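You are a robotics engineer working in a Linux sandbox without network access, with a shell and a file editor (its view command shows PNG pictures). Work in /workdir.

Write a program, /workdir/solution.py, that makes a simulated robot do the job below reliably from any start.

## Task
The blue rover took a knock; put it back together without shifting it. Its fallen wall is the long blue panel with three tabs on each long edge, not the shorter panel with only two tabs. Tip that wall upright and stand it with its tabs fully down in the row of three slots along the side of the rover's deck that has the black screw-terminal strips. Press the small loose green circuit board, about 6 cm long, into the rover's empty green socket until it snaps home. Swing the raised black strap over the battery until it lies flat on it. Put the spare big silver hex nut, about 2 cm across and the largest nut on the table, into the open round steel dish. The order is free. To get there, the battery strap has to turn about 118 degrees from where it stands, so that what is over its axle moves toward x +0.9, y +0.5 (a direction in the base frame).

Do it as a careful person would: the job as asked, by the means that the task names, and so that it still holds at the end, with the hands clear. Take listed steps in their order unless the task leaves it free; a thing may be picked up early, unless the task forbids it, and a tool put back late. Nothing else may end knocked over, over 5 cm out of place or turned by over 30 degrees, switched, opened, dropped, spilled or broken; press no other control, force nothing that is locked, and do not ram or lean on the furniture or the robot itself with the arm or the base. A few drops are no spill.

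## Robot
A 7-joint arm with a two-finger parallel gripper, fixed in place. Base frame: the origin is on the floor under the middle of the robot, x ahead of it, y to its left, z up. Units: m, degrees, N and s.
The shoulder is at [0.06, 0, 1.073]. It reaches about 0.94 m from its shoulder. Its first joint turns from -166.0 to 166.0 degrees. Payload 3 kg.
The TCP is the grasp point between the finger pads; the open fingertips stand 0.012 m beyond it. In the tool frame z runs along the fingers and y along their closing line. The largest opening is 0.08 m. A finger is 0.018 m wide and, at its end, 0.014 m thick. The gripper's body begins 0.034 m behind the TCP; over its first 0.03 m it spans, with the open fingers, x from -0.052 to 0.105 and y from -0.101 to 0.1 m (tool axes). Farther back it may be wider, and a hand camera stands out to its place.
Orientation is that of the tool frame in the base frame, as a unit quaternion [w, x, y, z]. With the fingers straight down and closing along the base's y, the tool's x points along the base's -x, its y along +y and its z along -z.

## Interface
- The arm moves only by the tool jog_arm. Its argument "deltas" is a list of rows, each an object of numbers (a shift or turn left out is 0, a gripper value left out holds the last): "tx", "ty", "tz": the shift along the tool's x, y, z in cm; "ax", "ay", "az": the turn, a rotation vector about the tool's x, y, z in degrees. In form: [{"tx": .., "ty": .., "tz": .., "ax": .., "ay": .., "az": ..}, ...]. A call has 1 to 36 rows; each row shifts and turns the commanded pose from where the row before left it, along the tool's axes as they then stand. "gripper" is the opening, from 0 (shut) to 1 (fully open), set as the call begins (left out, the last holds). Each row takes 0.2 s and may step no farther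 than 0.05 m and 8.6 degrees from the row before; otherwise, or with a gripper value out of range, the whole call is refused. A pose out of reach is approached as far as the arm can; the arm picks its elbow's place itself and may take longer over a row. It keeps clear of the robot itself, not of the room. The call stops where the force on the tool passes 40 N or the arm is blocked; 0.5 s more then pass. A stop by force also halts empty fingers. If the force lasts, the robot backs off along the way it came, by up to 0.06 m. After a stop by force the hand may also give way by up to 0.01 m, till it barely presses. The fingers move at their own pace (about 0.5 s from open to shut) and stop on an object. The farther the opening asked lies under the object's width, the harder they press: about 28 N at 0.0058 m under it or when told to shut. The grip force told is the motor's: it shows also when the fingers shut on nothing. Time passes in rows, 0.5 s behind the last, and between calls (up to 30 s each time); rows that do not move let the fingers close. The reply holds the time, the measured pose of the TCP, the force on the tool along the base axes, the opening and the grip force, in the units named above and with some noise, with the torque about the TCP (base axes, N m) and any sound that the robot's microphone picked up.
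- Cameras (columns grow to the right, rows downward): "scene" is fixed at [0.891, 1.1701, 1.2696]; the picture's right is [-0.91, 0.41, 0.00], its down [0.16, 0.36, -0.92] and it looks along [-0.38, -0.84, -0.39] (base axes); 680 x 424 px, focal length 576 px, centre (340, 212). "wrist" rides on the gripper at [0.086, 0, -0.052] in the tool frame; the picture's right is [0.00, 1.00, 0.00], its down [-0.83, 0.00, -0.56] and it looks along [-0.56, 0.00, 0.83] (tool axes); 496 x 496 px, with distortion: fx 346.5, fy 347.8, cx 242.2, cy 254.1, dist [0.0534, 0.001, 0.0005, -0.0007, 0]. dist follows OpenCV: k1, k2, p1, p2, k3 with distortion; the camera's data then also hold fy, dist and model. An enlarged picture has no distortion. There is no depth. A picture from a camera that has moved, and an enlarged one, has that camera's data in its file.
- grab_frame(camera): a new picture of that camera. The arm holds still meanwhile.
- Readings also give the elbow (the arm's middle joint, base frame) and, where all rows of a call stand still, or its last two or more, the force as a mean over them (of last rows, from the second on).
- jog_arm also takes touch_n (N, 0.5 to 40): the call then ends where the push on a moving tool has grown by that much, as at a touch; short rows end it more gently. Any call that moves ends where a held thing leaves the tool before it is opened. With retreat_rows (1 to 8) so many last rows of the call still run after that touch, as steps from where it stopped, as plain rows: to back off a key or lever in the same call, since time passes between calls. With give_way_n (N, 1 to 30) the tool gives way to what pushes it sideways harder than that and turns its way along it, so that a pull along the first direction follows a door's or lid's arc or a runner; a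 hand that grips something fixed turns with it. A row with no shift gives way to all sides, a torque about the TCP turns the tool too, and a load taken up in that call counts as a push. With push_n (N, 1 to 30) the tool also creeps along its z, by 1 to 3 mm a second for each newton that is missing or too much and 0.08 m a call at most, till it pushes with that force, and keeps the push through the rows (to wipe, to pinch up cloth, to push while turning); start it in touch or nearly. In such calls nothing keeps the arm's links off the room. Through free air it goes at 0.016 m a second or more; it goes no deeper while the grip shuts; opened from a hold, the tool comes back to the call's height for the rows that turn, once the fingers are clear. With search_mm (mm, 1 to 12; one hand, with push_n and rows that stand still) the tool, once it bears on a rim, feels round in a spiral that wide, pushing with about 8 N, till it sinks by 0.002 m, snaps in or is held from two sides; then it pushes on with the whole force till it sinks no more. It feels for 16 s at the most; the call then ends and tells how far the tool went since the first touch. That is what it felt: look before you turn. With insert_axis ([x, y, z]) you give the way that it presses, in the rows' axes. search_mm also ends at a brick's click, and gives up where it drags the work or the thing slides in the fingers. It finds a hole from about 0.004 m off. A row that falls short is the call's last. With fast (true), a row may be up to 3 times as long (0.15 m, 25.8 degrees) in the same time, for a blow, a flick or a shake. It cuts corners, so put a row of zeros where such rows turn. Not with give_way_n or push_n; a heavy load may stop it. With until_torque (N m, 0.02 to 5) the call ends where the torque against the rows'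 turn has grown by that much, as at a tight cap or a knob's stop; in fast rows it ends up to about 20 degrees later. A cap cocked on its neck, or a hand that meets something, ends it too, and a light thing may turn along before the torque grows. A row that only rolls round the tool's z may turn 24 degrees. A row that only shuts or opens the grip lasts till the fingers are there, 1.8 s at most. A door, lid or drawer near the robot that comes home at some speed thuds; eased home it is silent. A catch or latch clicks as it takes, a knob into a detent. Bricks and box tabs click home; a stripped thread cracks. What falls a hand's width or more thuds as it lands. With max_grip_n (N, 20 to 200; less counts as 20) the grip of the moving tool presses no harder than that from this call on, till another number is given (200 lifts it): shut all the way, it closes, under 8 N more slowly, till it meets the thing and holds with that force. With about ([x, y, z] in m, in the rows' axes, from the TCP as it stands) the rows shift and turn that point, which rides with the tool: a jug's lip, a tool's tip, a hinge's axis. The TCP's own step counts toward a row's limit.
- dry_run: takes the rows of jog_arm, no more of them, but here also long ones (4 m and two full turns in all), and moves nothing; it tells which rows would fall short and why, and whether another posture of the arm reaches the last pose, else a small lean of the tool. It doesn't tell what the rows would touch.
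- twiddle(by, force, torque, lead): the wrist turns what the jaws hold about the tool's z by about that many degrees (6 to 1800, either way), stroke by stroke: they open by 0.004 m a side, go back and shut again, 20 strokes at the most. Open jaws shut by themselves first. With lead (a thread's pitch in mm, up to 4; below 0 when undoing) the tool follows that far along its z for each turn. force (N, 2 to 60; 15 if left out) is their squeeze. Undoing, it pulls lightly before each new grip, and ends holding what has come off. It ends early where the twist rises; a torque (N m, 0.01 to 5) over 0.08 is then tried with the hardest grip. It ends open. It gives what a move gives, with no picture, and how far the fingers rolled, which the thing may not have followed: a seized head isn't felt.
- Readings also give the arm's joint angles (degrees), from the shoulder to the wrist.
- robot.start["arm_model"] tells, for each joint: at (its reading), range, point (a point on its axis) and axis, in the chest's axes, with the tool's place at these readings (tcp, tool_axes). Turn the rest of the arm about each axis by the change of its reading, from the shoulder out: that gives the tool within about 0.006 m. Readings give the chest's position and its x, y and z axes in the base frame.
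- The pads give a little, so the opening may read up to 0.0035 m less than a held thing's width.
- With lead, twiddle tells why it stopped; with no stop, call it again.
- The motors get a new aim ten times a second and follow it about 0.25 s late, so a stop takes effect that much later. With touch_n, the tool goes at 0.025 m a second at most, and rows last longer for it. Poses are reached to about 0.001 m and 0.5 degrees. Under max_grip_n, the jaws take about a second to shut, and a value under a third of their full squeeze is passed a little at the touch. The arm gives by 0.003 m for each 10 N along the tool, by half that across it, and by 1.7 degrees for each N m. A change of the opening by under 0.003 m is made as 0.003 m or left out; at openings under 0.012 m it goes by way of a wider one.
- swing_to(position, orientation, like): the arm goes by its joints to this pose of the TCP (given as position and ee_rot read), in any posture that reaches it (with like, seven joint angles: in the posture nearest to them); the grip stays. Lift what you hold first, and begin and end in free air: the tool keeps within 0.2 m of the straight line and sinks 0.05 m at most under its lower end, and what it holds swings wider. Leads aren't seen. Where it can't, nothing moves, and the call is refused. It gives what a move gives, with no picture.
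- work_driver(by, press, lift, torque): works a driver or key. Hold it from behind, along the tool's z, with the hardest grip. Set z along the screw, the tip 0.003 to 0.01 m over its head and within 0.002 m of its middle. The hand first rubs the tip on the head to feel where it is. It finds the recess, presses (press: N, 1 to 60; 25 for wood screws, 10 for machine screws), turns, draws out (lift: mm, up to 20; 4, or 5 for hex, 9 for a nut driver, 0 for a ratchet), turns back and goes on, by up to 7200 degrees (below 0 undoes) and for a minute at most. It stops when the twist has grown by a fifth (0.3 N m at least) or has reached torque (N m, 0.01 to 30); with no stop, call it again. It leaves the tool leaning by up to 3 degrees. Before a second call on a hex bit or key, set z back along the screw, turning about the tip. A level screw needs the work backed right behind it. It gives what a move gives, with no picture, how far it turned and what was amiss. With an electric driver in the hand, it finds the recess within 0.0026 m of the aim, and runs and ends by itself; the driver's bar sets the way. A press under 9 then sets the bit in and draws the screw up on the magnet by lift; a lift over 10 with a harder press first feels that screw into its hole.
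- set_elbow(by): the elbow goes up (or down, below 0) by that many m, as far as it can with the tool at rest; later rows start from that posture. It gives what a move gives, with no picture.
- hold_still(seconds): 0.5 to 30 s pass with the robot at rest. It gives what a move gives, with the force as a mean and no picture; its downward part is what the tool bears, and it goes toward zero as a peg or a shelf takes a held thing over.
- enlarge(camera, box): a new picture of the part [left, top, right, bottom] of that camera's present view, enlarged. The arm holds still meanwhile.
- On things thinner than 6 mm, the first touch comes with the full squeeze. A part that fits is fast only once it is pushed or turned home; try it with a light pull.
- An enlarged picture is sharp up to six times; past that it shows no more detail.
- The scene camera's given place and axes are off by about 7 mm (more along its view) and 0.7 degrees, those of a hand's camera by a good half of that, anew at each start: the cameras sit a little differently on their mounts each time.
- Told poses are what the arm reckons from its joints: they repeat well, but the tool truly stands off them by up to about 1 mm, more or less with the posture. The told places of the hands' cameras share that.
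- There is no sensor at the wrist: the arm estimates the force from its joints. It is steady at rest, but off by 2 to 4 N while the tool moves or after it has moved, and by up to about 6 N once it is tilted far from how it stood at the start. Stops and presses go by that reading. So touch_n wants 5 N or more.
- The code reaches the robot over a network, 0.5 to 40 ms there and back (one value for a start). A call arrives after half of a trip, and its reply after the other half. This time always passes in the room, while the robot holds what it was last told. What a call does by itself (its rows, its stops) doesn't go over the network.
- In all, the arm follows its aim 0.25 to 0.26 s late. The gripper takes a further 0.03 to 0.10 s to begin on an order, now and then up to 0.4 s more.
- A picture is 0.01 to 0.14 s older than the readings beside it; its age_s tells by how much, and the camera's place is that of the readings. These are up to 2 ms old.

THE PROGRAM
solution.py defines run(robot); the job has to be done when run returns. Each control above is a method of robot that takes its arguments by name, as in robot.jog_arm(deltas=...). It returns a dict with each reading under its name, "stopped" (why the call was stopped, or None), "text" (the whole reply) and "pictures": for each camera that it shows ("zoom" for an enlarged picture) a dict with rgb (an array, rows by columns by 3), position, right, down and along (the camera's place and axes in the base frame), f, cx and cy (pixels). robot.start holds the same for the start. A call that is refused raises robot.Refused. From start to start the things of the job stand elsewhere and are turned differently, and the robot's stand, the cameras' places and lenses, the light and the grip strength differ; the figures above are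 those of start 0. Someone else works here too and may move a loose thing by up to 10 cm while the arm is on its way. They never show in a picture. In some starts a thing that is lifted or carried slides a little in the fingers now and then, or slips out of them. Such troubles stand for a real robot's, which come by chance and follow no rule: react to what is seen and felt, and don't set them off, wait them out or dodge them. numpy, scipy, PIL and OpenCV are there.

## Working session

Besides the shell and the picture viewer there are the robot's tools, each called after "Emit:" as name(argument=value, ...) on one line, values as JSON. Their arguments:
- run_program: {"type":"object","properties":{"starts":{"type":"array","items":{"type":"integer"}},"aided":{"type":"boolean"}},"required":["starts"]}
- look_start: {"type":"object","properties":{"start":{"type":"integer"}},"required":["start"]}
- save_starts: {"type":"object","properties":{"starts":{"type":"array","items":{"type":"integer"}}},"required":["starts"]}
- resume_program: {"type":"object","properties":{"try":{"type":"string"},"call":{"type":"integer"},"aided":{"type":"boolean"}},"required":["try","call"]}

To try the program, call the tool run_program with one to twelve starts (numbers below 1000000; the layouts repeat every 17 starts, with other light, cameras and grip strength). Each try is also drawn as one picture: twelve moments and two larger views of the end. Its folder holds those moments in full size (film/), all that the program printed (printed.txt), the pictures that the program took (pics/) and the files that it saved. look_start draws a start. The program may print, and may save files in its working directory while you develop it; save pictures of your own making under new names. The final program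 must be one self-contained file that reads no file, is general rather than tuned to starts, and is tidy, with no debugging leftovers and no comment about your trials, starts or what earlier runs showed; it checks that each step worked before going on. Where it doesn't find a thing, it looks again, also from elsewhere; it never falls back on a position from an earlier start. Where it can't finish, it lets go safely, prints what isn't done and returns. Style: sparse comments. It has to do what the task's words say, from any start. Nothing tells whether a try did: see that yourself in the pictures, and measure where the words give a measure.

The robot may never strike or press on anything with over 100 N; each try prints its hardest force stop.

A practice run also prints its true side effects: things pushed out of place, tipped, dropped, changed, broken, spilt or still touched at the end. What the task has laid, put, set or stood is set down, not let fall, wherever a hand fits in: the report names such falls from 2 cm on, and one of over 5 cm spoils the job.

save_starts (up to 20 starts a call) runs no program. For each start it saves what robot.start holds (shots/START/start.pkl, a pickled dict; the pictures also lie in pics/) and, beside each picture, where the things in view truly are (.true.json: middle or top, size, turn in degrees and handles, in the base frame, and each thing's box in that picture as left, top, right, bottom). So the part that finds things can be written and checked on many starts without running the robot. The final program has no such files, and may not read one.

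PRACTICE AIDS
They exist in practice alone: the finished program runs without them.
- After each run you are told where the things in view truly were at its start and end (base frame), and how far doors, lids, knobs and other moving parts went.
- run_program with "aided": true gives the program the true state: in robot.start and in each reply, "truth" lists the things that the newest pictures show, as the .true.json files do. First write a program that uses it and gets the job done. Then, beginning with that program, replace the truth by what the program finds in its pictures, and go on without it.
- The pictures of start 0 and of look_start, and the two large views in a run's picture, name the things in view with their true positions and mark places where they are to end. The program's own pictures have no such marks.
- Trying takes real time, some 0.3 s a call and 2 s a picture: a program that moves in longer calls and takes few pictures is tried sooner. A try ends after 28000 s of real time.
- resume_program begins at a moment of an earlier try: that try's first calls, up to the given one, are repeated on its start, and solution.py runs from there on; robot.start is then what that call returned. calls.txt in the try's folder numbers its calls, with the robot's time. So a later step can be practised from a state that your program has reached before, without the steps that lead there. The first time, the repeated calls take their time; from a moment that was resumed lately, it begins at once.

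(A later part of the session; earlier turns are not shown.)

Emit:
run_program(starts=[0,2,3,4,5,6,7,8], aided=true)

```text
start 0: the program ran to its end; ended at 248 s after 214 calls; force stops 1, the hardest at 40 N; side effects: none; picture: runs/038_start0/film.png
truly, at the start (base frame, m): slotted wall panel middle [0.269, 0.518, 0.746], turned -60.0 degrees; far deck slots top [0.508, 0.282, 0.812], turned 120.0 degrees; rover chassis middle [0.574, 0.429, 0.805], turned 120.0 degrees; battery strap middle [0.61, 0.269, 0.88], turned to 120.0 degrees (shut -3.0, open 170.0); nut middle [0.403, 0.615, 0.744], turned 135.0 degrees; steel parts dish middle [0.322, 0.7, 0.752], turned -138.0 degrees; work lamp switch middle [0.113, 0.585, 0.774], slid to 0.008 (shut 0.0, open 0.008); work lamp cord middle [0.077, 0.701, 0.754]
truly, at the end (base frame, m): slotted wall panel middle [0.269, 0.518, 0.746], turned -60.0 degrees; far deck slots top [0.508, 0.282, 0.812], turned 120.0 degrees; rover chassis middle [0.574, 0.429, 0.805], turned 120.0 degrees; battery strap middle [0.651, 0.293, 0.852], turned to -0.4 degrees (shut -3.0, open 170.0); nut middle [0.323, 0.701, 0.751], turned 134.0 degrees; steel parts dish middle [0.322, 0.7, 0.752], turned -138.0 degrees; test button middle [0.577, 0.404, 0.835], slid to -0.0 (shut 0.0, open 0.001); caster nut middle [0.601, 0.425, 0.827], turned 120.0 degrees; controller module middle [0.578, 0.453, 0.841], turned 81.0 degrees; rover battery middle [0.636, 0.307, 0.839], turned 120.0 degrees; caster nut middle [0.553, 0.397, 0.827], turned 120.0 degrees; timber stand middle [0.63, 0.321, 0.776], turned 120.0 degrees; motor nut middle [0.573, 0.241, 0.827], turned 120.0 degrees; drive wheel middle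 [0.764, 0.33, 0.778], turned to 0.0 degrees (shut 0.0, open 360.0); zip bag middle [0.777, 0.49, 0.742], its own corners [[0.822, 0.506, 0.74], [0.789, 0.536, 0.74], [0.732, 0.473, 0.74], [0.763, 0.444, 0.74]], 100% lying open; machine screw middle [0.816, 0.366, 0.744], turned 140.0 degrees
truly, parts that move: battery strap turns from -3 (shut) to 170 (open) degrees: 120 at the start, -0.4 to 120 on the way, -0.4 at the end; work lamp switch slides from 0 (shut) to 8 (open) mm: 8 at the start, 8 to 8 on the way, 8 at the end; drive wheel turns from 0 (shut) to 360 (open) degrees: 0 at the start, 0 to 0 on the way, 0 at the end; drive wheel turns from 0 (shut) to 360 (open) degrees: 0 at the start, 0 to 0 on the way, 0 at the end; drive wheel turns from 0 (shut) to 360 (open) degrees: 0 at the start, 0 to 0 on the way, 0 at the end; test button slides from 0 (shut) to 1 (open) mm: -0 at the start, -0 to -0 on the way, -0 at the end; brass wool slides from 0 (shut) to 11 (open) mm: -0 at the start, -0 to -0 on the way, -0 at the end; glue gun switch slides from 0 (shut) to 8 (open) mm: 0 at the start, 0 to 0 on the way, 0 at the end
T: the nut is not in the fingers [ 74. 340. -73.]
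lay_board [ 76.  258.1 -84.2] z [0. 0. 1.]
T: forced drop of board at 98 [155.  91.  65.]
 board True [145.2 112.5  14.2] z [0.53 0.06 0.85] true (array([146.1, 112.3,  15.6]), 51, 31)
lay_board [145.2 112.5  14.2] z [0.53 0.06 0.85]
T: there is no way to the board [163.  33. 144.]
 board True [145.2 112.6  13.8] z [0.53 0.06 0.84] true (array([146.1, 112.3,  15.6]), 51, 31)
lay_board [145.2 112.6  13.8] z [0.53 0.06 0.84]
T: there is no way to the board [162.  31. 143.]
 board True [145.2 112.5  13.7] z [0.53 0.04 0.85] true (array([146.1, 112.3,  15.6]), 51, 31)
lay_board [145.2 112.5  13.7] z [0.53 0.04 0.85]
T: there is no way to the board [163.  32. 144.]
 board True [144.8 112.4  14.5] z [0.55 0.06 0.84] true (array([146.1, 112.3,  15.6]), 51, 31)
lay_board [144.8 112.4  14.5] z [0.55 0.06 0.84]
T: there is no way to the board [161.  30. 143.]
there is no way to the board

start 2: the program ran to its end; ended at 353 s after 271 calls; force stops 0; side effects: none; picture: runs/038_start2/film.png
truly, at the start (base frame, m): slotted wall panel middle [0.198, 0.518, 0.746], turned -60.0 degrees; rover chassis middle [0.504, 0.429, 0.805], turned 120.0 degrees; battery strap middle [0.54, 0.269, 0.88], turned to 120.0 degrees (shut -3.0, open 170.0); nut middle [0.332, 0.615, 0.744], turned 135.0 degrees; steel parts dish middle [0.283, 0.72, 0.752], turned -36.0 degrees; motor nut middle [0.517, 0.214, 0.827], turned 120.0 degrees; motor nut middle [0.503, 0.241, 0.827], turned 120.0 degrees; motor nut middle [0.54, 0.226, 0.827], turned 120.0 degrees; motor nut middle [0.524, 0.254, 0.827], turned 120.0 degrees; drive wheel middle [0.484, 0.212, 0.778], turned to 0.0 degrees (shut 0.0, open 360.0); balance board middle [0.59, 0.032, 0.744], turned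 135.0 degrees; balance wire middle [0.622, 0.156, 0.798]; balance wire middle [0.625, 0.157, 0.799]; balance wire middle [0.627, 0.158, 0.798]; balance wire middle [0.63, 0.16, 0.798]; balance board lead middle [0.624, 0.003, 0.746]
truly, at the end (base frame, m): slotted wall panel middle [0.198, 0.518, 0.746], turned -60.0 degrees; rover chassis middle [0.505, 0.43, 0.805], turned 119.0 degrees; battery strap middle [0.58, 0.292, 0.852], turned to -0.4 degrees (shut -3.0, open 170.0); nut middle [0.283, 0.721, 0.751], turned 135.0 degrees; steel parts dish middle [0.283, 0.72, 0.752], turned -36.0 degrees; controller module middle [0.507, 0.459, 0.837], turned 119.0 degrees; caster nut middle [0.532, 0.425, 0.827], turned 119.0 degrees; test button middle [0.507, 0.405, 0.835], slid to -0.0 (shut 0.0, open 0.001); reverse switch middle [0.518, 0.39, 0.837], slid to 0.0 (shut 0.0, open 0.003); caster nut middle [0.483, 0.398, 0.827], turned 119.0 degrees; light switch middle [0.515, 0.389, 0.837], slid to 0.0 (shut 0.0, open 0.003); rover battery middle [0.565, 0.307, 0.839], turned 119.0 degrees; timber stand middle [0.56, 0.321, 0.776], turned 120.0 degrees; mandrel card middle [0.642, 0.582, 0.742], turned 136.0 degrees; cutting bit card middle [0.664, 0.538, 0.743], turned 136.0 degrees; zip bag middle [0.706, 0.49, 0.742], its own corners [[0.751, 0.506, 0.74], [0.718, 0.536, 0.74], [0.661, 0.473, 0.74], [0.693, 0.444, 0.74]], 100% lying open
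truly, parts that move: battery strap turns from -3 (shut) to 170 (open) degrees: 120 at the start, -0.4 to 120 on the way, -0.4 at the end; drive wheel turns from 0 (shut) to 360 (open) degrees: 0 at the start, 0 to 0 on the way, 0 at the end; test button slides from 0 (shut) to 1 (open) mm: -0 at the start, -0 to -0 on the way, -0 at the end; brass wool slides from 0 (shut) to 11 (open) mm: -0 at the start, -0 to -0 on the way, -0 at the end; work lamp switch slides from 0 (shut) to 8 (open) mm: 8 at the start, 8 to 8 on the way, 8 at the end; reverse switch slides from 0 (shut) to 3 (open) mm: 0 at the start, 0 to 0 on the way, 0 at the end; light switch slides from 0 (shut) to 3 (open) mm: 0 at the start, 0 to 0 on the way, 0 at the end; glue gun trigger slides from 0 (shut) to 8 (open) mm: -0 at the start, -0 to -0 on the way, -0 at the end
lay_board [ 79.4 258.7 -84.2] z [0. 0. 1.]
T: forced drop of board at 74 [169.  68.  64.]
 board True [152.9 107.1  17.2] z [-0.09  0.61  0.78] true (array([152.7, 108.2,  18.8]), 92, 38)
lay_board [152.9 107.1  17.2] z [-0.09  0.61  0.78]
T: something is in the way at the board [150. 127.  37.]
 board True [151.4 108.9  17.5] z [-0.11  0.54  0.83] true (array([151.5, 110.1,  18.8]), 90, 36)
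lay_board [151.4 108.9  17.5] z [-0.11  0.54  0.83]
T: something is in the way at the board [148. 126.  36.]
 board True [150.1 112.7  15.3] z [-0.13  0.51  0.85] true (array([149.9, 113.3,  16.8]), 92, 33)
lay_board [150.1 112.7  15.3] z [-0.13  0.51  0.85]
T: something is in the way at the board [148. 128.  33.]
 board True [149.8 116.9  10.3] z [0.06 0.44 0.9 ] true (array([150.2, 117.8,  11.8]), 89, 26)
lay_board [149.8 116.9  10.3] z [0.06 0.44 0.9 ]
T: something is in the way at the board [151. 133.  32.]
something is in the way at the board

start 3: the program ran to its end; ended at 361 s after 407 calls; force stops 0; side effects: module tipped; picture: runs/038_start3/film.png
truly, at the start (base frame, m): slotted wall panel middle [0.269, 0.447, 0.746], turned -60.0 degrees; far deck slots top [0.508, 0.211, 0.812], turned 120.0 degrees; rover chassis middle [0.574, 0.358, 0.805], turned 120.0 degrees; battery strap middle [0.61, 0.198, 0.88], turned to 120.0 degrees (shut -3.0, open 170.0); nut middle [0.403, 0.544, 0.744], turned 135.0 degrees; steel parts dish middle [0.359, 0.651, 0.752], turned -41.0 degrees; work lamp switch middle [0.113, 0.515, 0.774], slid to 0.008 (shut 0.0, open 0.008); alcohol pad tin middle [0.184, 0.651, 0.749], turned 135.0 degrees; work lamp cord middle [0.077, 0.63, 0.754]; work lamp plug middle [-0.002, 0.641, 0.782], turned 135.0 degrees; brass wool middle [0.17, 0.735, 0.76], slid to -0.0 (shut 0.0, open 0.011); brass wool pot middle [0.17, 0.735, 0.752], turned 135.0 degrees; nail brush middle [0.297, 0.735, 0.757], turned -155.0 degrees; soldering station plug middle [-0.076, 0.716, 0.782], turned 135.0 degrees; controller module middle [0.446, 0.474, 0.742], turned 135.0 degrees; wire offcut middle [0.379, 0.716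, 0.741], turned -116.0 degrees
truly, at the end (base frame, m): slotted wall panel middle [0.269, 0.447, 0.746], turned -60.0 degrees; rover chassis middle [0.574, 0.358, 0.805], turned 120.0 degrees; battery strap middle [0.651, 0.222, 0.852], turned to -0.4 degrees (shut -3.0, open 170.0); nut middle [0.359, 0.65, 0.751], turned 135.0 degrees; steel parts dish middle [0.359, 0.651, 0.752], turned -41.0 degrees; battery power lead middle [0.737, 0.089, 0.799]; battery return lead middle [0.746, 0.095, 0.796]; start button middle [0.774, -0.057, 0.788], slid to -0.0 (shut 0.0, open 0.002); charger mode switch middle [0.804, -0.087, 0.789], slid to 0.0 (shut 0.0, open 0.01); balance wire middle [0.701, 0.089, 0.798]; balance wire middle [0.698, 0.088, 0.798]; main switch middle [0.916, 0.081, 0.774], slid to 0.0 (shut 0.0, open 0.01); balance wire middle [0.696, 0.086, 0.799]; balance wire middle [0.693, 0.085, 0.798]; charge current dial middle [0.834, -0.115, 0.793], turned to 0.0 degrees (shut 0.0, open 180.0); cell button middle [0.893, -0.005, 0.759], slid to -0.0 (shut 0.0, open 0.002)
truly, parts that move: battery strap turns from -3 (shut) to 170 (open) degrees: 120 at the start, -0.4 to 120 on the way, -0.4 at the end; work lamp switch slides from 0 (shut) to 8 (open) mm: 8 at the start, 8 to 8 on the way, 8 at the end; brass wool slides from 0 (shut) to 11 (open) mm: -0 at the start, -0 to -0 on the way, -0 at the end; drive wheel turns from 0 (shut) to 360 (open) degrees: 0 at the start, 0 to 0 on the way, 0 at the end; drive wheel turns from 0 (shut) to 360 (open) degrees: 0 at the start, 0 to 0 on the way, 0 at the end; drive wheel turns from 0 (shut) to 360 (open) degrees: 0 at the start, 0 to 0 on the way, 0 at the end; test button slides from 0 (shut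) to 1 (open) mm: -0 at the start, -0 to -0 on the way, -0 at the end; reverse switch slides from 0 (shut) to 3 (open) mm: 0 at the start, 0 to 0 on the way, 0 at the end
lay_board [ 83.  258.9 -84.2] z [0. 0. 1.]
T: forced drop of board at 104 [154.  97.  66.]
 board False [153.8  96.7  53.6] z [0. 0. 1.] true (array([152. , 120.7,  12.5]), 24, 155)
T: the board was not found [ 186. -319.  210.]
 board False [153.8  96.7  53.6] z [0. 0. 1.] true (array([152. , 120.7,  12.5]), 24, 155)
T: the board was not found [ 186. -319.  210.]
 board False [153.8  96.7  53.6] z [0. 0. 1.] true (array([152. , 120.7,  12.5]), 24, 155)
T: the board was not found [ 187. -318.  210.]
 board False [153.8  96.7  53.6] z [0. 0. 1.] true (array([152. , 120.7,  12.5]), 24, 155)
T: the board was not found [ 186. -319.  210.]
the board was not found

start 4: the program ran to its end; ended at 241 s after 329 calls; force stops 0; side effects: module tipped; picture: runs/038_start4/film.png
truly, at the start (base frame, m): slotted wall panel middle [0.269, 0.447, 0.746], turned -60.0 degrees; rover chassis middle [0.574, 0.358, 0.805], turned 120.0 degrees; battery strap middle [0.61, 0.198, 0.88], turned to 120.0 degrees (shut -3.0, open 170.0); nut middle [0.403, 0.544, 0.744], turned 135.0 degrees; steel parts dish middle [0.324, 0.622, 0.752], turned 137.0 degrees; motor nut middle [0.587, 0.143, 0.827], turned 120.0 degrees; motor nut middle [0.611, 0.155, 0.827], turned 120.0 degrees; motor nut middle [0.573, 0.17, 0.827], turned 120.0 degrees; motor nut middle [0.595, 0.183, 0.827], turned 120.0 degrees; drive wheel middle [0.555, 0.142, 0.778], turned to 0.0 degrees (shut 0.0, open 360.0); balance wire middle [0.693, 0.085, 0.798]; balance wire middle [0.696, 0.086, 0.799]; balance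 wire middle [0.698, 0.088, 0.798]; balance wire middle [0.701, 0.089, 0.798]; rover battery middle [0.636, 0.236, 0.839], turned 120.0 degrees; balance board middle [0.661, -0.039, 0.744], turned 135.0 degrees
truly, at the end (base frame, m): slotted wall panel middle [0.269, 0.447, 0.746], turned -60.0 degrees; rover chassis middle [0.574, 0.358, 0.805], turned 120.0 degrees; battery strap middle [0.651, 0.222, 0.852], turned to -0.4 degrees (shut -3.0, open 170.0); nut middle [0.324, 0.623, 0.751], turned 135.0 degrees; steel parts dish middle [0.324, 0.622, 0.752], turned 137.0 degrees; controller module middle [0.449, 0.529, 0.742], turned 145.0 degrees; wire offcut middle [0.379, 0.716, 0.741], turned -116.0 degrees; rover battery middle [0.636, 0.236, 0.839], turned 120.0 degrees; nail brush middle [0.297, 0.735, 0.757], turned -155.0 degrees; work lamp switch middle [0.113, 0.515, 0.774], slid to 0.008 (shut 0.0, open 0.008); timber stand middle [0.63, 0.251, 0.776], turned 120.0 degrees; alcohol pad tin middle [0.184, 0.651, 0.749], turned 135.0 degrees; wire offcut middle [0.557, 0.715, 0.741], turned 100.0 degrees; mandrel card middle [0.713, 0.511, 0.742], turned 136.0 degrees; glue gun switch middle [0.716, 0.624, 0.773], slid to 0.0 (shut 0.0, open 0.008); cordless glue gun middle [0.719, 0.605, 0.754], turned 96.0 degrees
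truly, parts that move: battery strap turns from -3 (shut) to 170 (open) degrees: 120 at the start, -0.4 to 120 on the way, -0.4 at the end; drive wheel turns from 0 (shut) to 360 (open) degrees: 0 at the start, 0 to 0 on the way, 0 at the end; test button slides from 0 (shut) to 1 (open) mm: -0 at the start, -0 to -0 on the way, -0 at the end; brass wool slides from 0 (shut) to 11 (open) mm: -0 at the start, -0 to -0 on the way, -0 at the end; work lamp switch slides from 0 (shut) to 8 (open) mm: 8 at the start, 8 to 8 on the way, 8 at the end; reverse switch slides from 0 (shut) to 3 (open) mm: -0 at the start, -0 to -0 on the way, -0 at the end; light switch slides from 0 (shut) to 3 (open) mm: -0 at the start, -0 to -0 on the way, -0 at the end; glue gun trigger slides from 0 (shut) to 8 (open) mm: -0 at the start, -0 to -0 on the way, -0 at the end
lay_board [ 79.8 258.6 -84.2] z [0. 0. 1.]
T: forced drop of board at 167 [123. 161.  65.]
 board False [123.4 160.3  53.4] z [-0. -0.  1.] true None
flip_board [109.4 305.4 -84.2] z [ 0.  0. -1.]
T: there is no way to the board [127. 112. 223.]
 board False [109.4 305.4 -84.2] z [ 0.  0. -1.] true (array([110.5, 304.7, -82.6]), 115, 179)
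flip_board [110.  304.6 -84.2] z [ 0.  0. -1.]
T: there is no way to the board [ 56. 285. 224.]
 board False [110.  304.6 -84.2] z [ 0.  0. -1.] true (array([110.5, 304.7, -82.6]), 115, 179)
flip_board [110.1 304.7 -84.2] z [ 0.  0. -1.]
T: there is no way to the board [ 56. 285. 224.]
 board False [110.1 304.7 -84.2] z [ 0.  0. -1.] true (array([110.5, 304.7, -82.6]), 115, 179)
flip_board [109.9 304.7 -84.2] z [ 0.  0. -1.]
T: there is no way to the board [ 55. 286. 223.]
there is no way to the board

start 5: the program ran to its end; ended at 331 s after 239 calls; force stops 1, the hardest at 40 N; side effects: none; picture: runs/038_start5/film.png
truly, at the start (base frame, m): slotted wall panel middle [0.234, 0.482, 0.746], turned -60.0 degrees; rover chassis middle [0.539, 0.393, 0.805], turned 120.0 degrees; battery strap middle [0.575, 0.234, 0.88], turned to 120.0 degrees (shut -3.0, open 170.0); nut middle [0.368, 0.58, 0.744], turned 135.0 degrees; steel parts dish middle [0.32, 0.685, 0.752], turned 142.0 degrees; motor nut middle [0.552, 0.179, 0.827], turned 120.0 degrees; motor nut middle [0.538, 0.205, 0.827], turned 120.0 degrees; motor nut middle [0.575, 0.19, 0.827], turned 120.0 degrees; motor nut middle [0.559, 0.219, 0.827], turned 120.0 degrees; drive wheel middle [0.52, 0.177, 0.778], turned to 0.0 degrees (shut 0.0, open 360.0); balance wire middle [0.657, 0.121, 0.798]; balance wire middle [0.66, 0.121, 0.799]; balance board middle [0.626, -0.004, 0.744], turned 135.0 degrees; balance wire middle [0.663, 0.123, 0.798]; balance wire middle [0.665, 0.124, 0.798]; balance board lead middle [0.66, -0.032, 0.746]
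truly, at the end (base frame, m): slotted wall panel middle [0.234, 0.482, 0.746], turned -60.0 degrees; rover chassis middle [0.535, 0.394, 0.806], turned 121.0 degrees; battery strap middle [0.614, 0.259, 0.853], turned to -0.4 degrees (shut -3.0, open 170.0); nut middle [0.318, 0.687, 0.751], turned 135.0 degrees; steel parts dish middle [0.319, 0.686, 0.752], turned 142.0 degrees; controller module middle [0.526, 0.412, 0.834], turned 72.0 degrees; test button middle [0.538, 0.369, 0.836], slid to -0.0 (shut 0.0, open 0.001); caster nut middle [0.562, 0.391, 0.828], turned 121.0 degrees; reverse switch middle [0.549, 0.355, 0.838], slid to -0.0 (shut 0.0, open 0.003); light switch middle [0.546, 0.354, 0.838], slid to -0.0 (shut 0.0, open 0.003); caster nut middle [0.514, 0.362, 0.827], turned 121.0 degrees; rover battery middle [0.598, 0.273, 0.84], turned 121.0 degrees; timber stand middle [0.595, 0.286, 0.776], turned 120.0 degrees; mandrel card middle [0.678, 0.547, 0.742], turned 136.0 degrees; cutting bit card middle [0.7, 0.503, 0.743], turned 136.0 degrees; drive wheel middle [0.727, 0.299, 0.78], turned to 0.1 degrees (shut 0.0, open 360.0)
truly, parts that move: battery strap turns from -3 (shut) to 170 (open) degrees: 120 at the start, -0.4 to 120 on the way, -0.4 at the end; drive wheel turns from 0 (shut) to 360 (open) degrees: 0 at the start, 0 to 0.1 on the way, 0.1 at the end; test button slides from 0 (shut) to 1 (open) mm: -0 at the start, -0 to -0 on the way, -0 at the end; work lamp switch slides from 0 (shut) to 8 (open) mm: 8 at the start, 8 to 8 on the way, 8 at the end; brass wool slides from 0 (shut) to 11 (open) mm: -0 at the start, -0 to -0 on the way, -0 at the end; reverse switch slides from 0 (shut) to 3 (open) mm: -0 at the start, -0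 to -0 on the way, -0 at the end; light switch slides from 0 (shut) to 3 (open) mm: -0 at the start, -0 to -0 on the way, -0 at the end
lay_board [ 76.2 258.9 -84.2] z [0. 0. 1.]
T: forced drop of board at 72 [167.  65.  65.]
 board True [136.8 108.3   9.8] z [-0.21  0.42  0.88] true (array([135.8, 107.3,  12.2]), 51, 27)
lay_board [136.8 108.3   9.8] z [-0.21  0.42  0.88]
T: something is in the way at the board [134. 122.  32.]
 board True [137.1 109.    6.5] z [0.04 0.2  0.98] true (array([136.3, 108.2,   9.2]), 49, 13)
lay_board [137.1 109.    6.5] z [0.04 0.2  0.98]
T: something is in the way at the board [141. 118.  30.]
 board True [137.1 109.3   6.9] z [0.04 0.2  0.98] true (array([136.8, 109. ,   9.2]), 49, 13)
lay_board [137.1 109.3   6.9] z [0.04 0.2  0.98]
T: something is in the way at the board [142. 117.  31.]
 board True [129.5 115.4   7.1] z [0.02 0.18 0.98] true (array([128.7, 114.9,   9.2]), 42, 13)
lay_board [129.5 115.4   7.1] z [0.02 0.18 0.98]
T: something is in the way at the board [134. 124.  35.]
something is in the way at the board

start 6: the program ran to its end; ended at 362 s after 405 calls; force stops 0; side effects: module tipped; picture: runs/038_start6/film.png
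truly, at the start (base frame, m): slotted wall panel middle [0.269, 0.447, 0.746], turned -60.0 degrees; far deck slots top [0.508, 0.211, 0.812], turned 120.0 degrees; rover chassis middle [0.574, 0.358, 0.805], turned 120.0 degrees; battery strap middle [0.61, 0.198, 0.88], turned to 120.0 degrees (shut -3.0, open 170.0); nut middle [0.403, 0.544, 0.744], turned 135.0 degrees; steel parts dish middle [0.34, 0.633, 0.752], turned 50.0 degrees; rover battery middle [0.636, 0.236, 0.839], turned 120.0 degrees; motor nut middle [0.573, 0.17, 0.827], turned 120.0 degrees; motor nut middle [0.595, 0.183, 0.827], turned 120.0 degrees; motor nut middle [0.587, 0.143, 0.827], turned 120.0 degrees; motor nut middle [0.611, 0.155, 0.827], turned 120.0 degrees; timber stand middle [0.63, 0.251, 0.776], turned 120.0 degrees; drive wheel middle [0.555, 0.142, 0.778], turned to 0.0 degrees (shut 0.0, open 360.0); motor nut middle [0.708, 0.245, 0.827], turned 120.0 degrees; motor nut middle [0.732, 0.258, 0.827], turned 120.0 degrees; motor nut middle [0.724, 0.218, 0.827], turned 120.0 degrees
truly, at the end (base frame, m): slotted wall panel middle [0.269, 0.447, 0.746], turned -60.0 degrees; rover chassis middle [0.574, 0.358, 0.805], turned 120.0 degrees; battery strap middle [0.651, 0.222, 0.852], turned to -0.4 degrees (shut -3.0, open 170.0); nut middle [0.339, 0.632, 0.751], turned 135.0 degrees; steel parts dish middle [0.34, 0.633, 0.752], turned 50.0 degrees; battery power lead middle [0.737, 0.089, 0.799]; battery return lead middle [0.746, 0.095, 0.796]; start button middle [0.774, -0.057, 0.788], slid to -0.0 (shut 0.0, open 0.002); charger mode switch middle [0.804, -0.087, 0.789], slid to 0.0 (shut 0.0, open 0.01); balance wire middle [0.701, 0.089, 0.798]; balance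 wire middle [0.698, 0.088, 0.798]; balance wire middle [0.696, 0.086, 0.799]; main switch middle [0.916, 0.081, 0.774], slid to 0.0 (shut 0.0, open 0.01); balance wire middle [0.693, 0.085, 0.798]; charge current dial middle [0.834, -0.115, 0.793], turned to 0.0 degrees (shut 0.0, open 180.0); cell button middle [0.893, -0.005, 0.759], slid to -0.0 (shut 0.0, open 0.002)
truly, parts that move: battery strap turns from -3 (shut) to 170 (open) degrees: 120 at the start, -0.4 to 120 on the way, -0.4 at the end; drive wheel turns from 0 (shut) to 360 (open) degrees: 0 at the start, 0 to 0 on the way, 0 at the end; test button slides from 0 (shut) to 1 (open) mm: -0 at the start, -0 to -0 on the way, -0 at the end; brass wool slides from 0 (shut) to 11 (open) mm: -0 at the start, -0 to -0 on the way, -0 at the end; work lamp switch slides from 0 (shut) to 8 (open) mm: 8 at the start, 8 to 8 on the way, 8 at the end; reverse switch slides from 0 (shut) to 3 (open) mm: 0 at the start, 0 to 0 on the way, 0 at the end; light switch slides from 0 (shut) to 3 (open) mm: 0 at the start, 0 to 0 on the way, 0 at the end; glue gun trigger slides from 0 (shut) to 8 (open) mm: -0 at the start, -0 to -0 on the way, -0 at the end
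lay_board [ 79.8 259.  -84.2] z [0. 0. 1.]
T: forced drop of board at 60 [174.  53.  65.]
 board False [173.9  54.4  53.7] z [ 0. -0.  1.] true (array([149.2,  52.9,  22.1]), 100, 61)
T: the board was not found [ 186. -320.  214.]
 board False [173.9  54.4  53.7] z [ 0. -0.  1.] true (array([149.2,  52.9,  22.1]), 100, 61)
T: the board was not found [ 186. -319.  213.]
 board False [173.9  54.4  53.7] z [ 0. -0.  1.] true (array([149.2,  52.9,  22.1]), 100, 61)
T: the board was not found [ 186. -318.  213.]
 board False [173.9  54.4  53.7] z [ 0. -0.  1.] true (array([149.2,  52.9,  22.1]), 100, 61)
T: the board was not found [ 187. -319.  215.]
the board was not found

start 7: the program ran to its end; ended at 331 s after 392 calls; force stops 0; side effects: module tipped; picture: runs/038_start7/film.png
truly, at the start (base frame, m): slotted wall panel middle [0.198, 0.447, 0.746], turned -60.0 degrees; far deck slots top [0.438, 0.211, 0.812], turned 120.0 degrees; rover chassis middle [0.504, 0.358, 0.805], turned 120.0 degrees; battery strap middle [0.54, 0.198, 0.88], turned to 120.0 degrees (shut -3.0, open 170.0); nut middle [0.332, 0.544, 0.744], turned 135.0 degrees; steel parts dish middle [0.238, 0.606, 0.752], turned -43.0 degrees; motor nut middle [0.503, 0.17, 0.827], turned 120.0 degrees; motor nut middle [0.517, 0.143, 0.827], turned 120.0 degrees; motor nut middle [0.524, 0.183, 0.827], turned 120.0 degrees; motor nut middle [0.54, 0.155, 0.827], turned 120.0 degrees; rover battery middle [0.565, 0.236, 0.839], turned 120.0 degrees; drive wheel middle [0.484, 0.142, 0.778], turned to 0.0 degrees (shut 0.0, open 360.0); caster nut middle [0.482, 0.326, 0.827], turned 120.0 degrees; balance wire middle [0.622, 0.085, 0.798]; motor nut middle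 [0.637, 0.245, 0.827], turned 120.0 degrees; balance wire middle [0.625, 0.086, 0.799]
truly, at the end (base frame, m): slotted wall panel middle [0.198, 0.447, 0.746], turned -60.0 degrees; rover chassis middle [0.504, 0.358, 0.805], turned 120.0 degrees; battery strap middle [0.58, 0.222, 0.852], turned to -0.4 degrees (shut -3.0, open 170.0); nut middle [0.239, 0.606, 0.751], turned 135.0 degrees; steel parts dish middle [0.239, 0.606, 0.752], turned -43.0 degrees; main switch middle [0.845, 0.081, 0.774], slid to 0.0 (shut 0.0, open 0.01); battery return lead middle [0.675, 0.095, 0.796]; switch box middle [0.831, 0.095, 0.755], turned 135.0 degrees; battery power lead middle [0.666, 0.089, 0.799]; cell button middle [0.822, -0.005, 0.759], slid to -0.0 (shut 0.0, open 0.002); motor nut middle [0.677, 0.232, 0.827], turned 120.0 degrees; tape lock middle [0.832, 0.239, 0.782], slid to 0.0 (shut 0.0, open 0.006); yellow battery plug middle [0.757, 0.02, 0.747], turned -45.0 degrees; balance wire middle [0.63, 0.089, 0.798]; short screw middle [0.774, 0.149, 0.742], turned -40.0 degrees; short screw middle [0.766, 0.147, 0.742], turned 100.0 degrees
truly, parts that move: battery strap turns from -3 (shut) to 170 (open) degrees: 120 at the start, -0.4 to 120 on the way, -0.4 at the end; drive wheel turns from 0 (shut) to 360 (open) degrees: 0 at the start, 0 to 0 on the way, 0 at the end; test button slides from 0 (shut) to 1 (open) mm: -0 at the start, -0 to -0 on the way, -0 at the end; work lamp switch slides from 0 (shut) to 8 (open) mm: 8 at the start, 8 to 8 on the way, 8 at the end; tape hook slides from 0 (shut) to 58 (open) mm: -0 at the start, -0 to -0 on the way, -0 at the end; brass wool slides from 0 (shut) to 11 (open) mm: -0 at the start, -0 to -0 on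 the way, -0 at the end; reverse switch slides from 0 (shut) to 3 (open) mm: 0 at the start, 0 to 0 on the way, 0 at the end; light switch slides from 0 (shut) to 3 (open) mm: 0 at the start, 0 to 0 on the way, 0 at the end
lay_board [ 75.9 258.2 -84.2] z [0. 0. 1.]
T: forced drop of board at 92 [159.  86.  65.]
 board False [159.3  85.1  53. ] z [0. 0. 1.] true (array([141.9, 104.3,  18.5]), 72, 54)
T: the board was not found [ 265. -304.  210.]
 board False [159.3  85.1  53. ] z [0. 0. 1.] true (array([141.9, 104.3,  18.5]), 72, 54)
T: the board was not found [ 265. -303.  209.]
 board False [159.3  85.1  53. ] z [0. 0. 1.] true (array([141.9, 104.3,  18.5]), 72, 54)
T: the board was not found [ 264. -304.  209.]
 board False [159.3  85.1  53. ] z [0. 0. 1.] true (array([141.9, 104.3,  18.5]), 72, 54)
T: the board was not found [ 265. -305.  211.]
the board was not found

start 8: the program ran to its end; ended at 204 s after 196 calls; force stops 0; side effects: none; picture: runs/038_start8/film.png
truly, at the start (base frame, m): slotted wall panel middle [0.198, 0.447, 0.746], turned -60.0 degrees; far deck slots top [0.438, 0.211, 0.812], turned 120.0 degrees; rover chassis middle [0.504, 0.358, 0.805], turned 120.0 degrees; battery strap middle [0.54, 0.198, 0.88], turned to 120.0 degrees (shut -3.0, open 170.0); nut middle [0.332, 0.544, 0.744], turned 135.0 degrees; steel parts dish middle [0.279, 0.637, 0.752], turned -135.0 degrees; caster nut middle [0.482, 0.326, 0.827], turned 120.0 degrees; rover battery middle [0.565, 0.236, 0.839], turned 120.0 degrees; motor nut middle [0.524, 0.183, 0.827], turned 120.0 degrees; motor nut middle [0.503, 0.17, 0.827], turned 120.0 degrees; motor nut middle [0.54, 0.155, 0.827], turned 120.0 degrees; motor nut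 middle [0.517, 0.143, 0.827], turned 120.0 degrees; timber stand middle [0.559, 0.251, 0.776], turned 120.0 degrees; motor nut middle [0.637, 0.245, 0.827], turned 120.0 degrees; motor nut middle [0.661, 0.258, 0.827], turned 120.0 degrees; motor nut middle [0.653, 0.218, 0.827], turned 120.0 degrees
truly, at the end (base frame, m): slotted wall panel middle [0.198, 0.447, 0.746], turned -60.0 degrees; far deck slots top [0.438, 0.211, 0.812], turned 120.0 degrees; rover chassis middle [0.504, 0.358, 0.805], turned 120.0 degrees; battery strap middle [0.58, 0.222, 0.852], turned to -0.4 degrees (shut -3.0, open 170.0); nut middle [0.279, 0.637, 0.751], turned 136.0 degrees; steel parts dish middle [0.279, 0.637, 0.752], turned -135.0 degrees; test button middle [0.506, 0.333, 0.835], slid to -0.0 (shut 0.0, open 0.001); caster nut middle [0.53, 0.354, 0.827], turned 120.0 degrees; caster nut middle [0.482, 0.326, 0.827], turned 120.0 degrees; rover battery middle [0.565, 0.236, 0.839], turned 120.0 degrees; timber stand middle [0.559, 0.251, 0.776], turned 120.0 degrees; controller module middle [0.466, 0.421, 0.742], turned -49.0 degrees; drive wheel middle [0.693, 0.259, 0.778], turned to 0.0 degrees (shut 0.0, open 360.0); zip bag middle [0.706, 0.419, 0.742], its own corners [[0.751, 0.436, 0.74], [0.718, 0.465, 0.74], [0.661, 0.402, 0.74], [0.693, 0.374, 0.74]], 100% lying open; cutting bit card middle [0.664, 0.468, 0.743], turned 136.0 degrees; mandrel card middle [0.642, 0.511, 0.742], turned 136.0 degrees
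truly, parts that move: battery strap turns from -3 (shut) to 170 (open) degrees: 120 at the start, -0.4 to 120 on the way, -0.4 at the end; test button slides from 0 (shut) to 1 (open) mm: -0 at the start, -0 to -0 on the way, -0 at the end; brass wool slides from 0 (shut) to 11 (open) mm: -0 at the start, -0 to -0 on the way, -0 at the end; drive wheel turns from 0 (shut) to 360 (open) degrees: 0 at the start, 0 to 0 on the way, 0 at the end; work lamp switch slides from 0 (shut) to 8 (open) mm: 8 at the start, 8 to 8 on the way, 8 at the end; reverse switch slides from 0 (shut) to 3 (open) mm: 0 at the start, 0 to 0 on the way, 0 at the end; light switch slides from 0 (shut) to 3 (open) mm: 0 at the start, 0 to 0 on the way, 0 at the end; glue gun trigger slides from 0 (shut) to 8 (open) mm: -0 at the start, -0 to -0 on the way, -0 at the end
lay_board [ 82.7 259.1 -84.2] z [0. 0. 1.]
T: forced drop of board at 152 [131. 145.  65.]
 board True [131.5 167.1 -83.6] z [-0.05 -0.    1.  ] true (array([132.1, 166.8, -83.1]), -80, 0)
drag_board [131.5 167.1 -83.6] z [-0.05 -0.    1.  ]
T: there is no way to the board [158.  58. 139.]
 board True [131.9 167.  -84.2] z [-0.06 -0.01  1.  ] true (array([132.1, 166.8, -83.1]), -80, 0)
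drag_board [131.9 167.  -84.2] z [-0.06 -0.01  1.  ]
T: there is no way to the board [158.  57. 140.]
 board True [132.2 167.3 -83.6] z [-0.06 -0.01  1.  ] true (array([132.1, 166.8, -83.1]), -80, 0)
drag_board [132.2 167.3 -83.6] z [-0.06 -0.01  1.  ]
T: there is no way to the board [159.  58. 139.]
 board True [131.9 167.6 -82.8] z [-0.04 -0.    1.  ] true (array([132.1, 166.8, -83.1]), -80, 0)
drag_board [131.9 167.6 -82.8] z [-0.04 -0.    1.  ]
T: there is no way to the board [159.  60. 139.]
there is no way to the board
```

```bash
cd /workdir && ls && wc -l src/*.py && cat mk.sh && cat hooks.py && cat h_drop.py
```

```text
all.txt
b_dry.py
ba.py
base.py
c0.py
dv.py
e1.py
e2.py
e3.py
e4.py
e5.py
e6.py
e7.py
e8.py
ed.py
ex.py
final.py
h_drop.py
h_wall.py
hooks.py
mk.sh
mont.py
old
pics
runs
shots
solution.py
src
start0
survey.py
t.py
t1.py
t2.py
t3.py
tw.py
v
vis.py
x1.py
x2.py
xb.py
   97 src/a_geom.py
  113 src/b_models.py
  316 src/c_vision.py
  176 src/d_arm.py
  572 src/e_job.py
 1274 total
#!/bin/sh
cd /workdir; cat src/*.py > final.py; cat final.py hooks.py > solution.py; python3 -m pyflakes final.py 2>/dev/null; python3 -c "import final"


import pickle as _pk
np.set_printoptions(precision=2, suppress=True, linewidth=200)
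_views, _log = [], open('trace.txt', 'w')
def _say(*a): print(*a, file=_log, flush=True)
def _fmt(x):
    if isinstance(x, Pose): return f'<{x.p} z{x.R[:, 2]} yaw{x.yaw:.2f}>'
    if isinstance(x, Part): return x.name
    if isinstance(x, (float, np.floating)): return f'{x:.2f}'
    if isinstance(x, (tuple, list)): return '(' + ', '.join(map(_fmt, x)) + ')'
    return '' if callable(x) or isinstance(x, (View, Arm, Job)) else str(x)
def _keep(look):
    def wrapped(self, *a, **k):
        v = look(self, *a, **k); n = len(_views); _views.append(1); v.n = n
        d = dict(v.__dict__, rgb=v.rgb.astype(np.uint8), camera=(v.camera.p, v.camera.R), tool=(self.pose.p, self.pose.R))
        _pk.dump(d, open(f'v{n:03d}.pkl', 'wb'))
        return v
    return wrapped
Arm.look = _keep(Arm.look)
def _trace(owner, name, after):
    f = getattr(owner, name)
    def wrapped(self, *a, **k):
        try: r = f(self, *a, **k)
        except Exception as e:
            _say(f'{name}{_fmt(a)} RAISED {e!r}'); raise
        _say(f'v{len(_views) - 1} {name} {after(self, a, r)}'); return r
    setattr(owner, name, wrapped)
def _state(s): return f'at {s.pose.p} j{s.joints[0]:.0f},{s.joints[2]:.0f} F{s.force} gap {s.gap:.1f} {(s.stopped or "")[11:45]}'
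def _err(s, g): e = g.inverse() @ s.pose; return f'err {e.p} {e.twist}'
_trace(Arm, 'feel_to', lambda s, a, r: f'{r} ' + _err(s, a[0]) + ' ' + _state(s))
_trace(Arm, 'settle', lambda s, a, r: _err(s, a[0]))
_trace(Arm, 'press', lambda s, a, r: f'{a} ' + _state(s))
_trace(Arm, 'rub', lambda s, a, r: _state(s))
_trace(Arm, 'grip', lambda s, a, r: f'{_fmt(a)} ' + _state(s))
_trace(Job, 'calibrate', lambda s, a, r: f'{_fmt(s.rover)} mount {s.arm.mount.p}')
_trace(Job, 'locate', lambda s, a, r: f'{a[0].name} {_fmt(a[0].pose)} rel {s.rover.inverse()(a[0].pose.p)}')
_trace(Job, 'measure_rover', lambda s, a, r: _fmt(s.rover.inverse() @ r))
_trace(Job, 'trace_board', lambda s, a, r: f'{r} ' + _fmt((s.rover @ SEAT).inverse() @ s.board.pose))
for _n in ('strap_is_flat', 'nut_is_in_dish', 'wall_in_hand', 'take', 'shut_strap', 'stow_nut', 'seat_board', 'tip_wall', 'stand_wall', 'wall_is_home', 'shift_wall', 'find_rover', 'board_is_on'):
    if hasattr(Job, _n): _trace(Job, _n, lambda s, a, r: f'{_fmt(a[:1])} -> {_fmt(r)}')
_recover = Job.recover
def _recover2(self):
    import sys
    print('T:', str(sys.exc_info()[1])[:70], (self.rover or Pose()).inverse()(self.arm.pose.p).round()); _recover(self)
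Job.recover = _recover2
_bf = best_fit
def best_fit(views, shape, guesses, *a, **k):
    s, p = _bf(views, shape, guesses, *a, **k)
    name = {id(WALL): 'wall', id(BOARD): 'board', id(NUT): 'nut', id(dish_edges): 'dish', id(rover_edges): 'rover', id(wall_top_edges): 'top'}.get(id(shape), '?')
    _say(f'   fit {name} v{getattr(views[0], "n", -1)} {s:.2f} {_fmt(p)}')
    if p is not None: _pk.dump((name, [getattr(v, 'n', -1) for v in views], p.p, p.R, s, [(g.p, g.R) for g in guesses]), open('fits.pk', 'ab'))
    return s, p
_read = Arm.read
def _read2(self, reply):
    _read(self, reply); self.force = np.array(reply['ft_force'])
    if reply.get('heard') or (reply['stopped'] and 'changed by as much' not in reply['stopped']): _say('  !!', reply.get('heard'), reply['stopped'], _state(self))
Arm.read = _read2
for _n in ('trace_wall', 'find_wall'):
    _trace(Job, _n, lambda s, a, r: f'{r} {_fmt(s.rover.inverse() @ s.wall.pose)} x{(s.rover.inverse() @ s.wall.pose).R[:, 0]}')
_trace(Job, 'slot_wall', lambda s, a, r: '')
_mt = cv2.matchTemplate
def _mt2(*a):
    m = _mt(*a); _say('  pattern', m.max(0).argmax() - 40, m.max(1).argmax() - 4, f'{m.max():.2f} at0 {m[:, 38:43].max():.2f}'); return m
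cv2.matchTemplate = _mt2

_unw = Arm.unwind
def _unw2(self):
    j = list(self.joints); _unw(self)
    if j != list(self.joints): _say('unwound', j, self.joints, self.stopped, _err(self, self.aim)); print('unwound', j, self.joints, file=_jl)
Arm.unwind = _unw2
_jog = Arm.jog
_jl = open('joints.txt', 'w')
def _jog2(self, way, *a, **k):
    j = np.array(self.joints); _jog(self, way, *a, **k)
    if abs(j - self.joints).max() > 8: print(f'v{len(_views)} r{apart(self.pose.p, SHOULDER):.0f} az{azimuth(self.pose.p):.0f} z{self.pose.p[2]:.0f} rel{(hand_angles(self.pose) - (azimuth(self.pose.p), 0)).round()} j{np.round(self.joints).astype(int)} elbow{self.elbow}', file=_jl, flush=True)
Arm.jog = _jog2
_read3 = Arm.read
def _read4(self, reply):
    _read3(self, reply); self.elbow = (1000 * np.array(reply['elbow'])).astype(int)
Arm.read = _read4
_rch = Arm.reaches
def _rch2(self, goal, *on):
    d = self.robot.dry_run; txt = []
    class R:
        def __getattr__(s, n): return getattr(robot, n)
        def dry_run(s, **k):
            r = d(**k); txt.append(r['text']); return r
    robot = self.robot; self.robot = R()
    try: ok = _rch(self, goal, *on)
    finally: self.robot = robot
    if not ok: _say('  unreachable', _fmt(goal), len(on), [t[t.find('would fall short'):][:330] for t in txt])
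    return ok
Arm.reaches = _rch2

# ---- practice harness: forced drops
import os
_rng = np.random.default_rng(int.from_bytes(os.urandom(4), 'little'))
def _truth(job, name):
    r = job.arm.robot.grab_frame(camera='wrist')
    for t in r.get('truth', []):
        if t['name'] == name: return job.rover.inverse()(1000 * np.array(t['centre'])).round(1), round(t['yaw'] - job.rover.yaw), t.get('tilt')
_carry = Job.carry
def _carry2(self, *way):
    arm, name = self.arm, self.load.name
    if DROPS.get(name):
        pts = [arm.aim, *way]; u = DROPS[name][0]
        for i, (a, b) in enumerate(zip(pts, pts[1:])):
            ua, ub = (self.rover.inverse()(p.p)[1] for p in (a, b))
            if (ua - u) * (ub - u) < 0 and abs(ua - ub) > 10 and (name != 'wall' or abs(self.rover.inverse()(a.p)[0]) < 10):
                DROPS[name].pop(0)
                d = (b.p - a.p) / np.linalg.norm(b.p - a.p); t = (u - ua) / (ub - ua)
                tw = (a.inverse() @ b).twist * t
                m = Pose(a.p + t * (b.p - a.p) - 8 * d, a.nudged(0, 0, 0, *tw).R)
                _carry(self, *way[:i], m)
                arm.jog([arm.aim + 16 * d], 8, gripper=(arm.gap + 10) / 80)
                if name == 'wall': arm.jog([arm.aim + 30 * UP], 14)
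                raise Trouble(f'forced drop of {name} at {u}')
    return _carry(self, *way)
Job.carry = _carry2
_fw = Job.find_wall
def _fw2(self):
    try: _fw(self)
    finally:
        w = self.rover.inverse() @ self.wall.pose
        print(' est', w.p.round(1), 'x', w.R[:, 0], 'y', w.R[:, 1], 'true', _truth(self, 'slotted wall panel'))
Job.find_wall = _fw2
_tb = Job.trace_board
def _tb2(self):
    r = _tb(self); w = self.rover.inverse() @ self.board.pose
    print(' board', r, w.p.round(1), 'z', w.R[:, 2], 'true', _truth(self, 'controller module')); return r
Job.trace_board = _tb2
def run(robot):
    global DROPS
    job = Job(robot)
    job.see_to(lambda: job.rover, job.find_rover)
    job.locate(job.dish)
    if MODE == 'wall':
        DROPS = dict(wall=[int(u) for u in _rng.uniform((130, 5, 5), (300, 130, 300))])
        print(job.see_to(job.wall_is_home, job.stand_wall))
    if MODE == 'board':
        DROPS = dict(board=[int(u) for u in _rng.uniform((55,), (185,))])
        job.see_to(job.strap_is_flat, job.shut_strap); job.see_to(job.nut_is_in_dish, job.stow_nut)
        print(job.see_to(lambda: job.board_snapped, job.seat_board))
    if MODE == 'flip':
        DROPS = {}
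        job.see_to(job.nut_is_in_dish, job.stow_nut)
        job.find_board()
        try: job.flip_board()
        except Trouble as t: job.recover()
        print(job.see_to(lambda: job.board_snapped, job.seat_board))
for _n in ('drag_board', 'flip_board', 'lay_board'):
    def _w(self, *a, f=getattr(Job, _n), n=_n):
        w = self.rover.inverse() @ self.board.pose
        print(n, w.p.round(1), 'z', w.R[:, 2]); return f(self, *a)
    setattr(Job, _n, _w)

TRIES = 5
```

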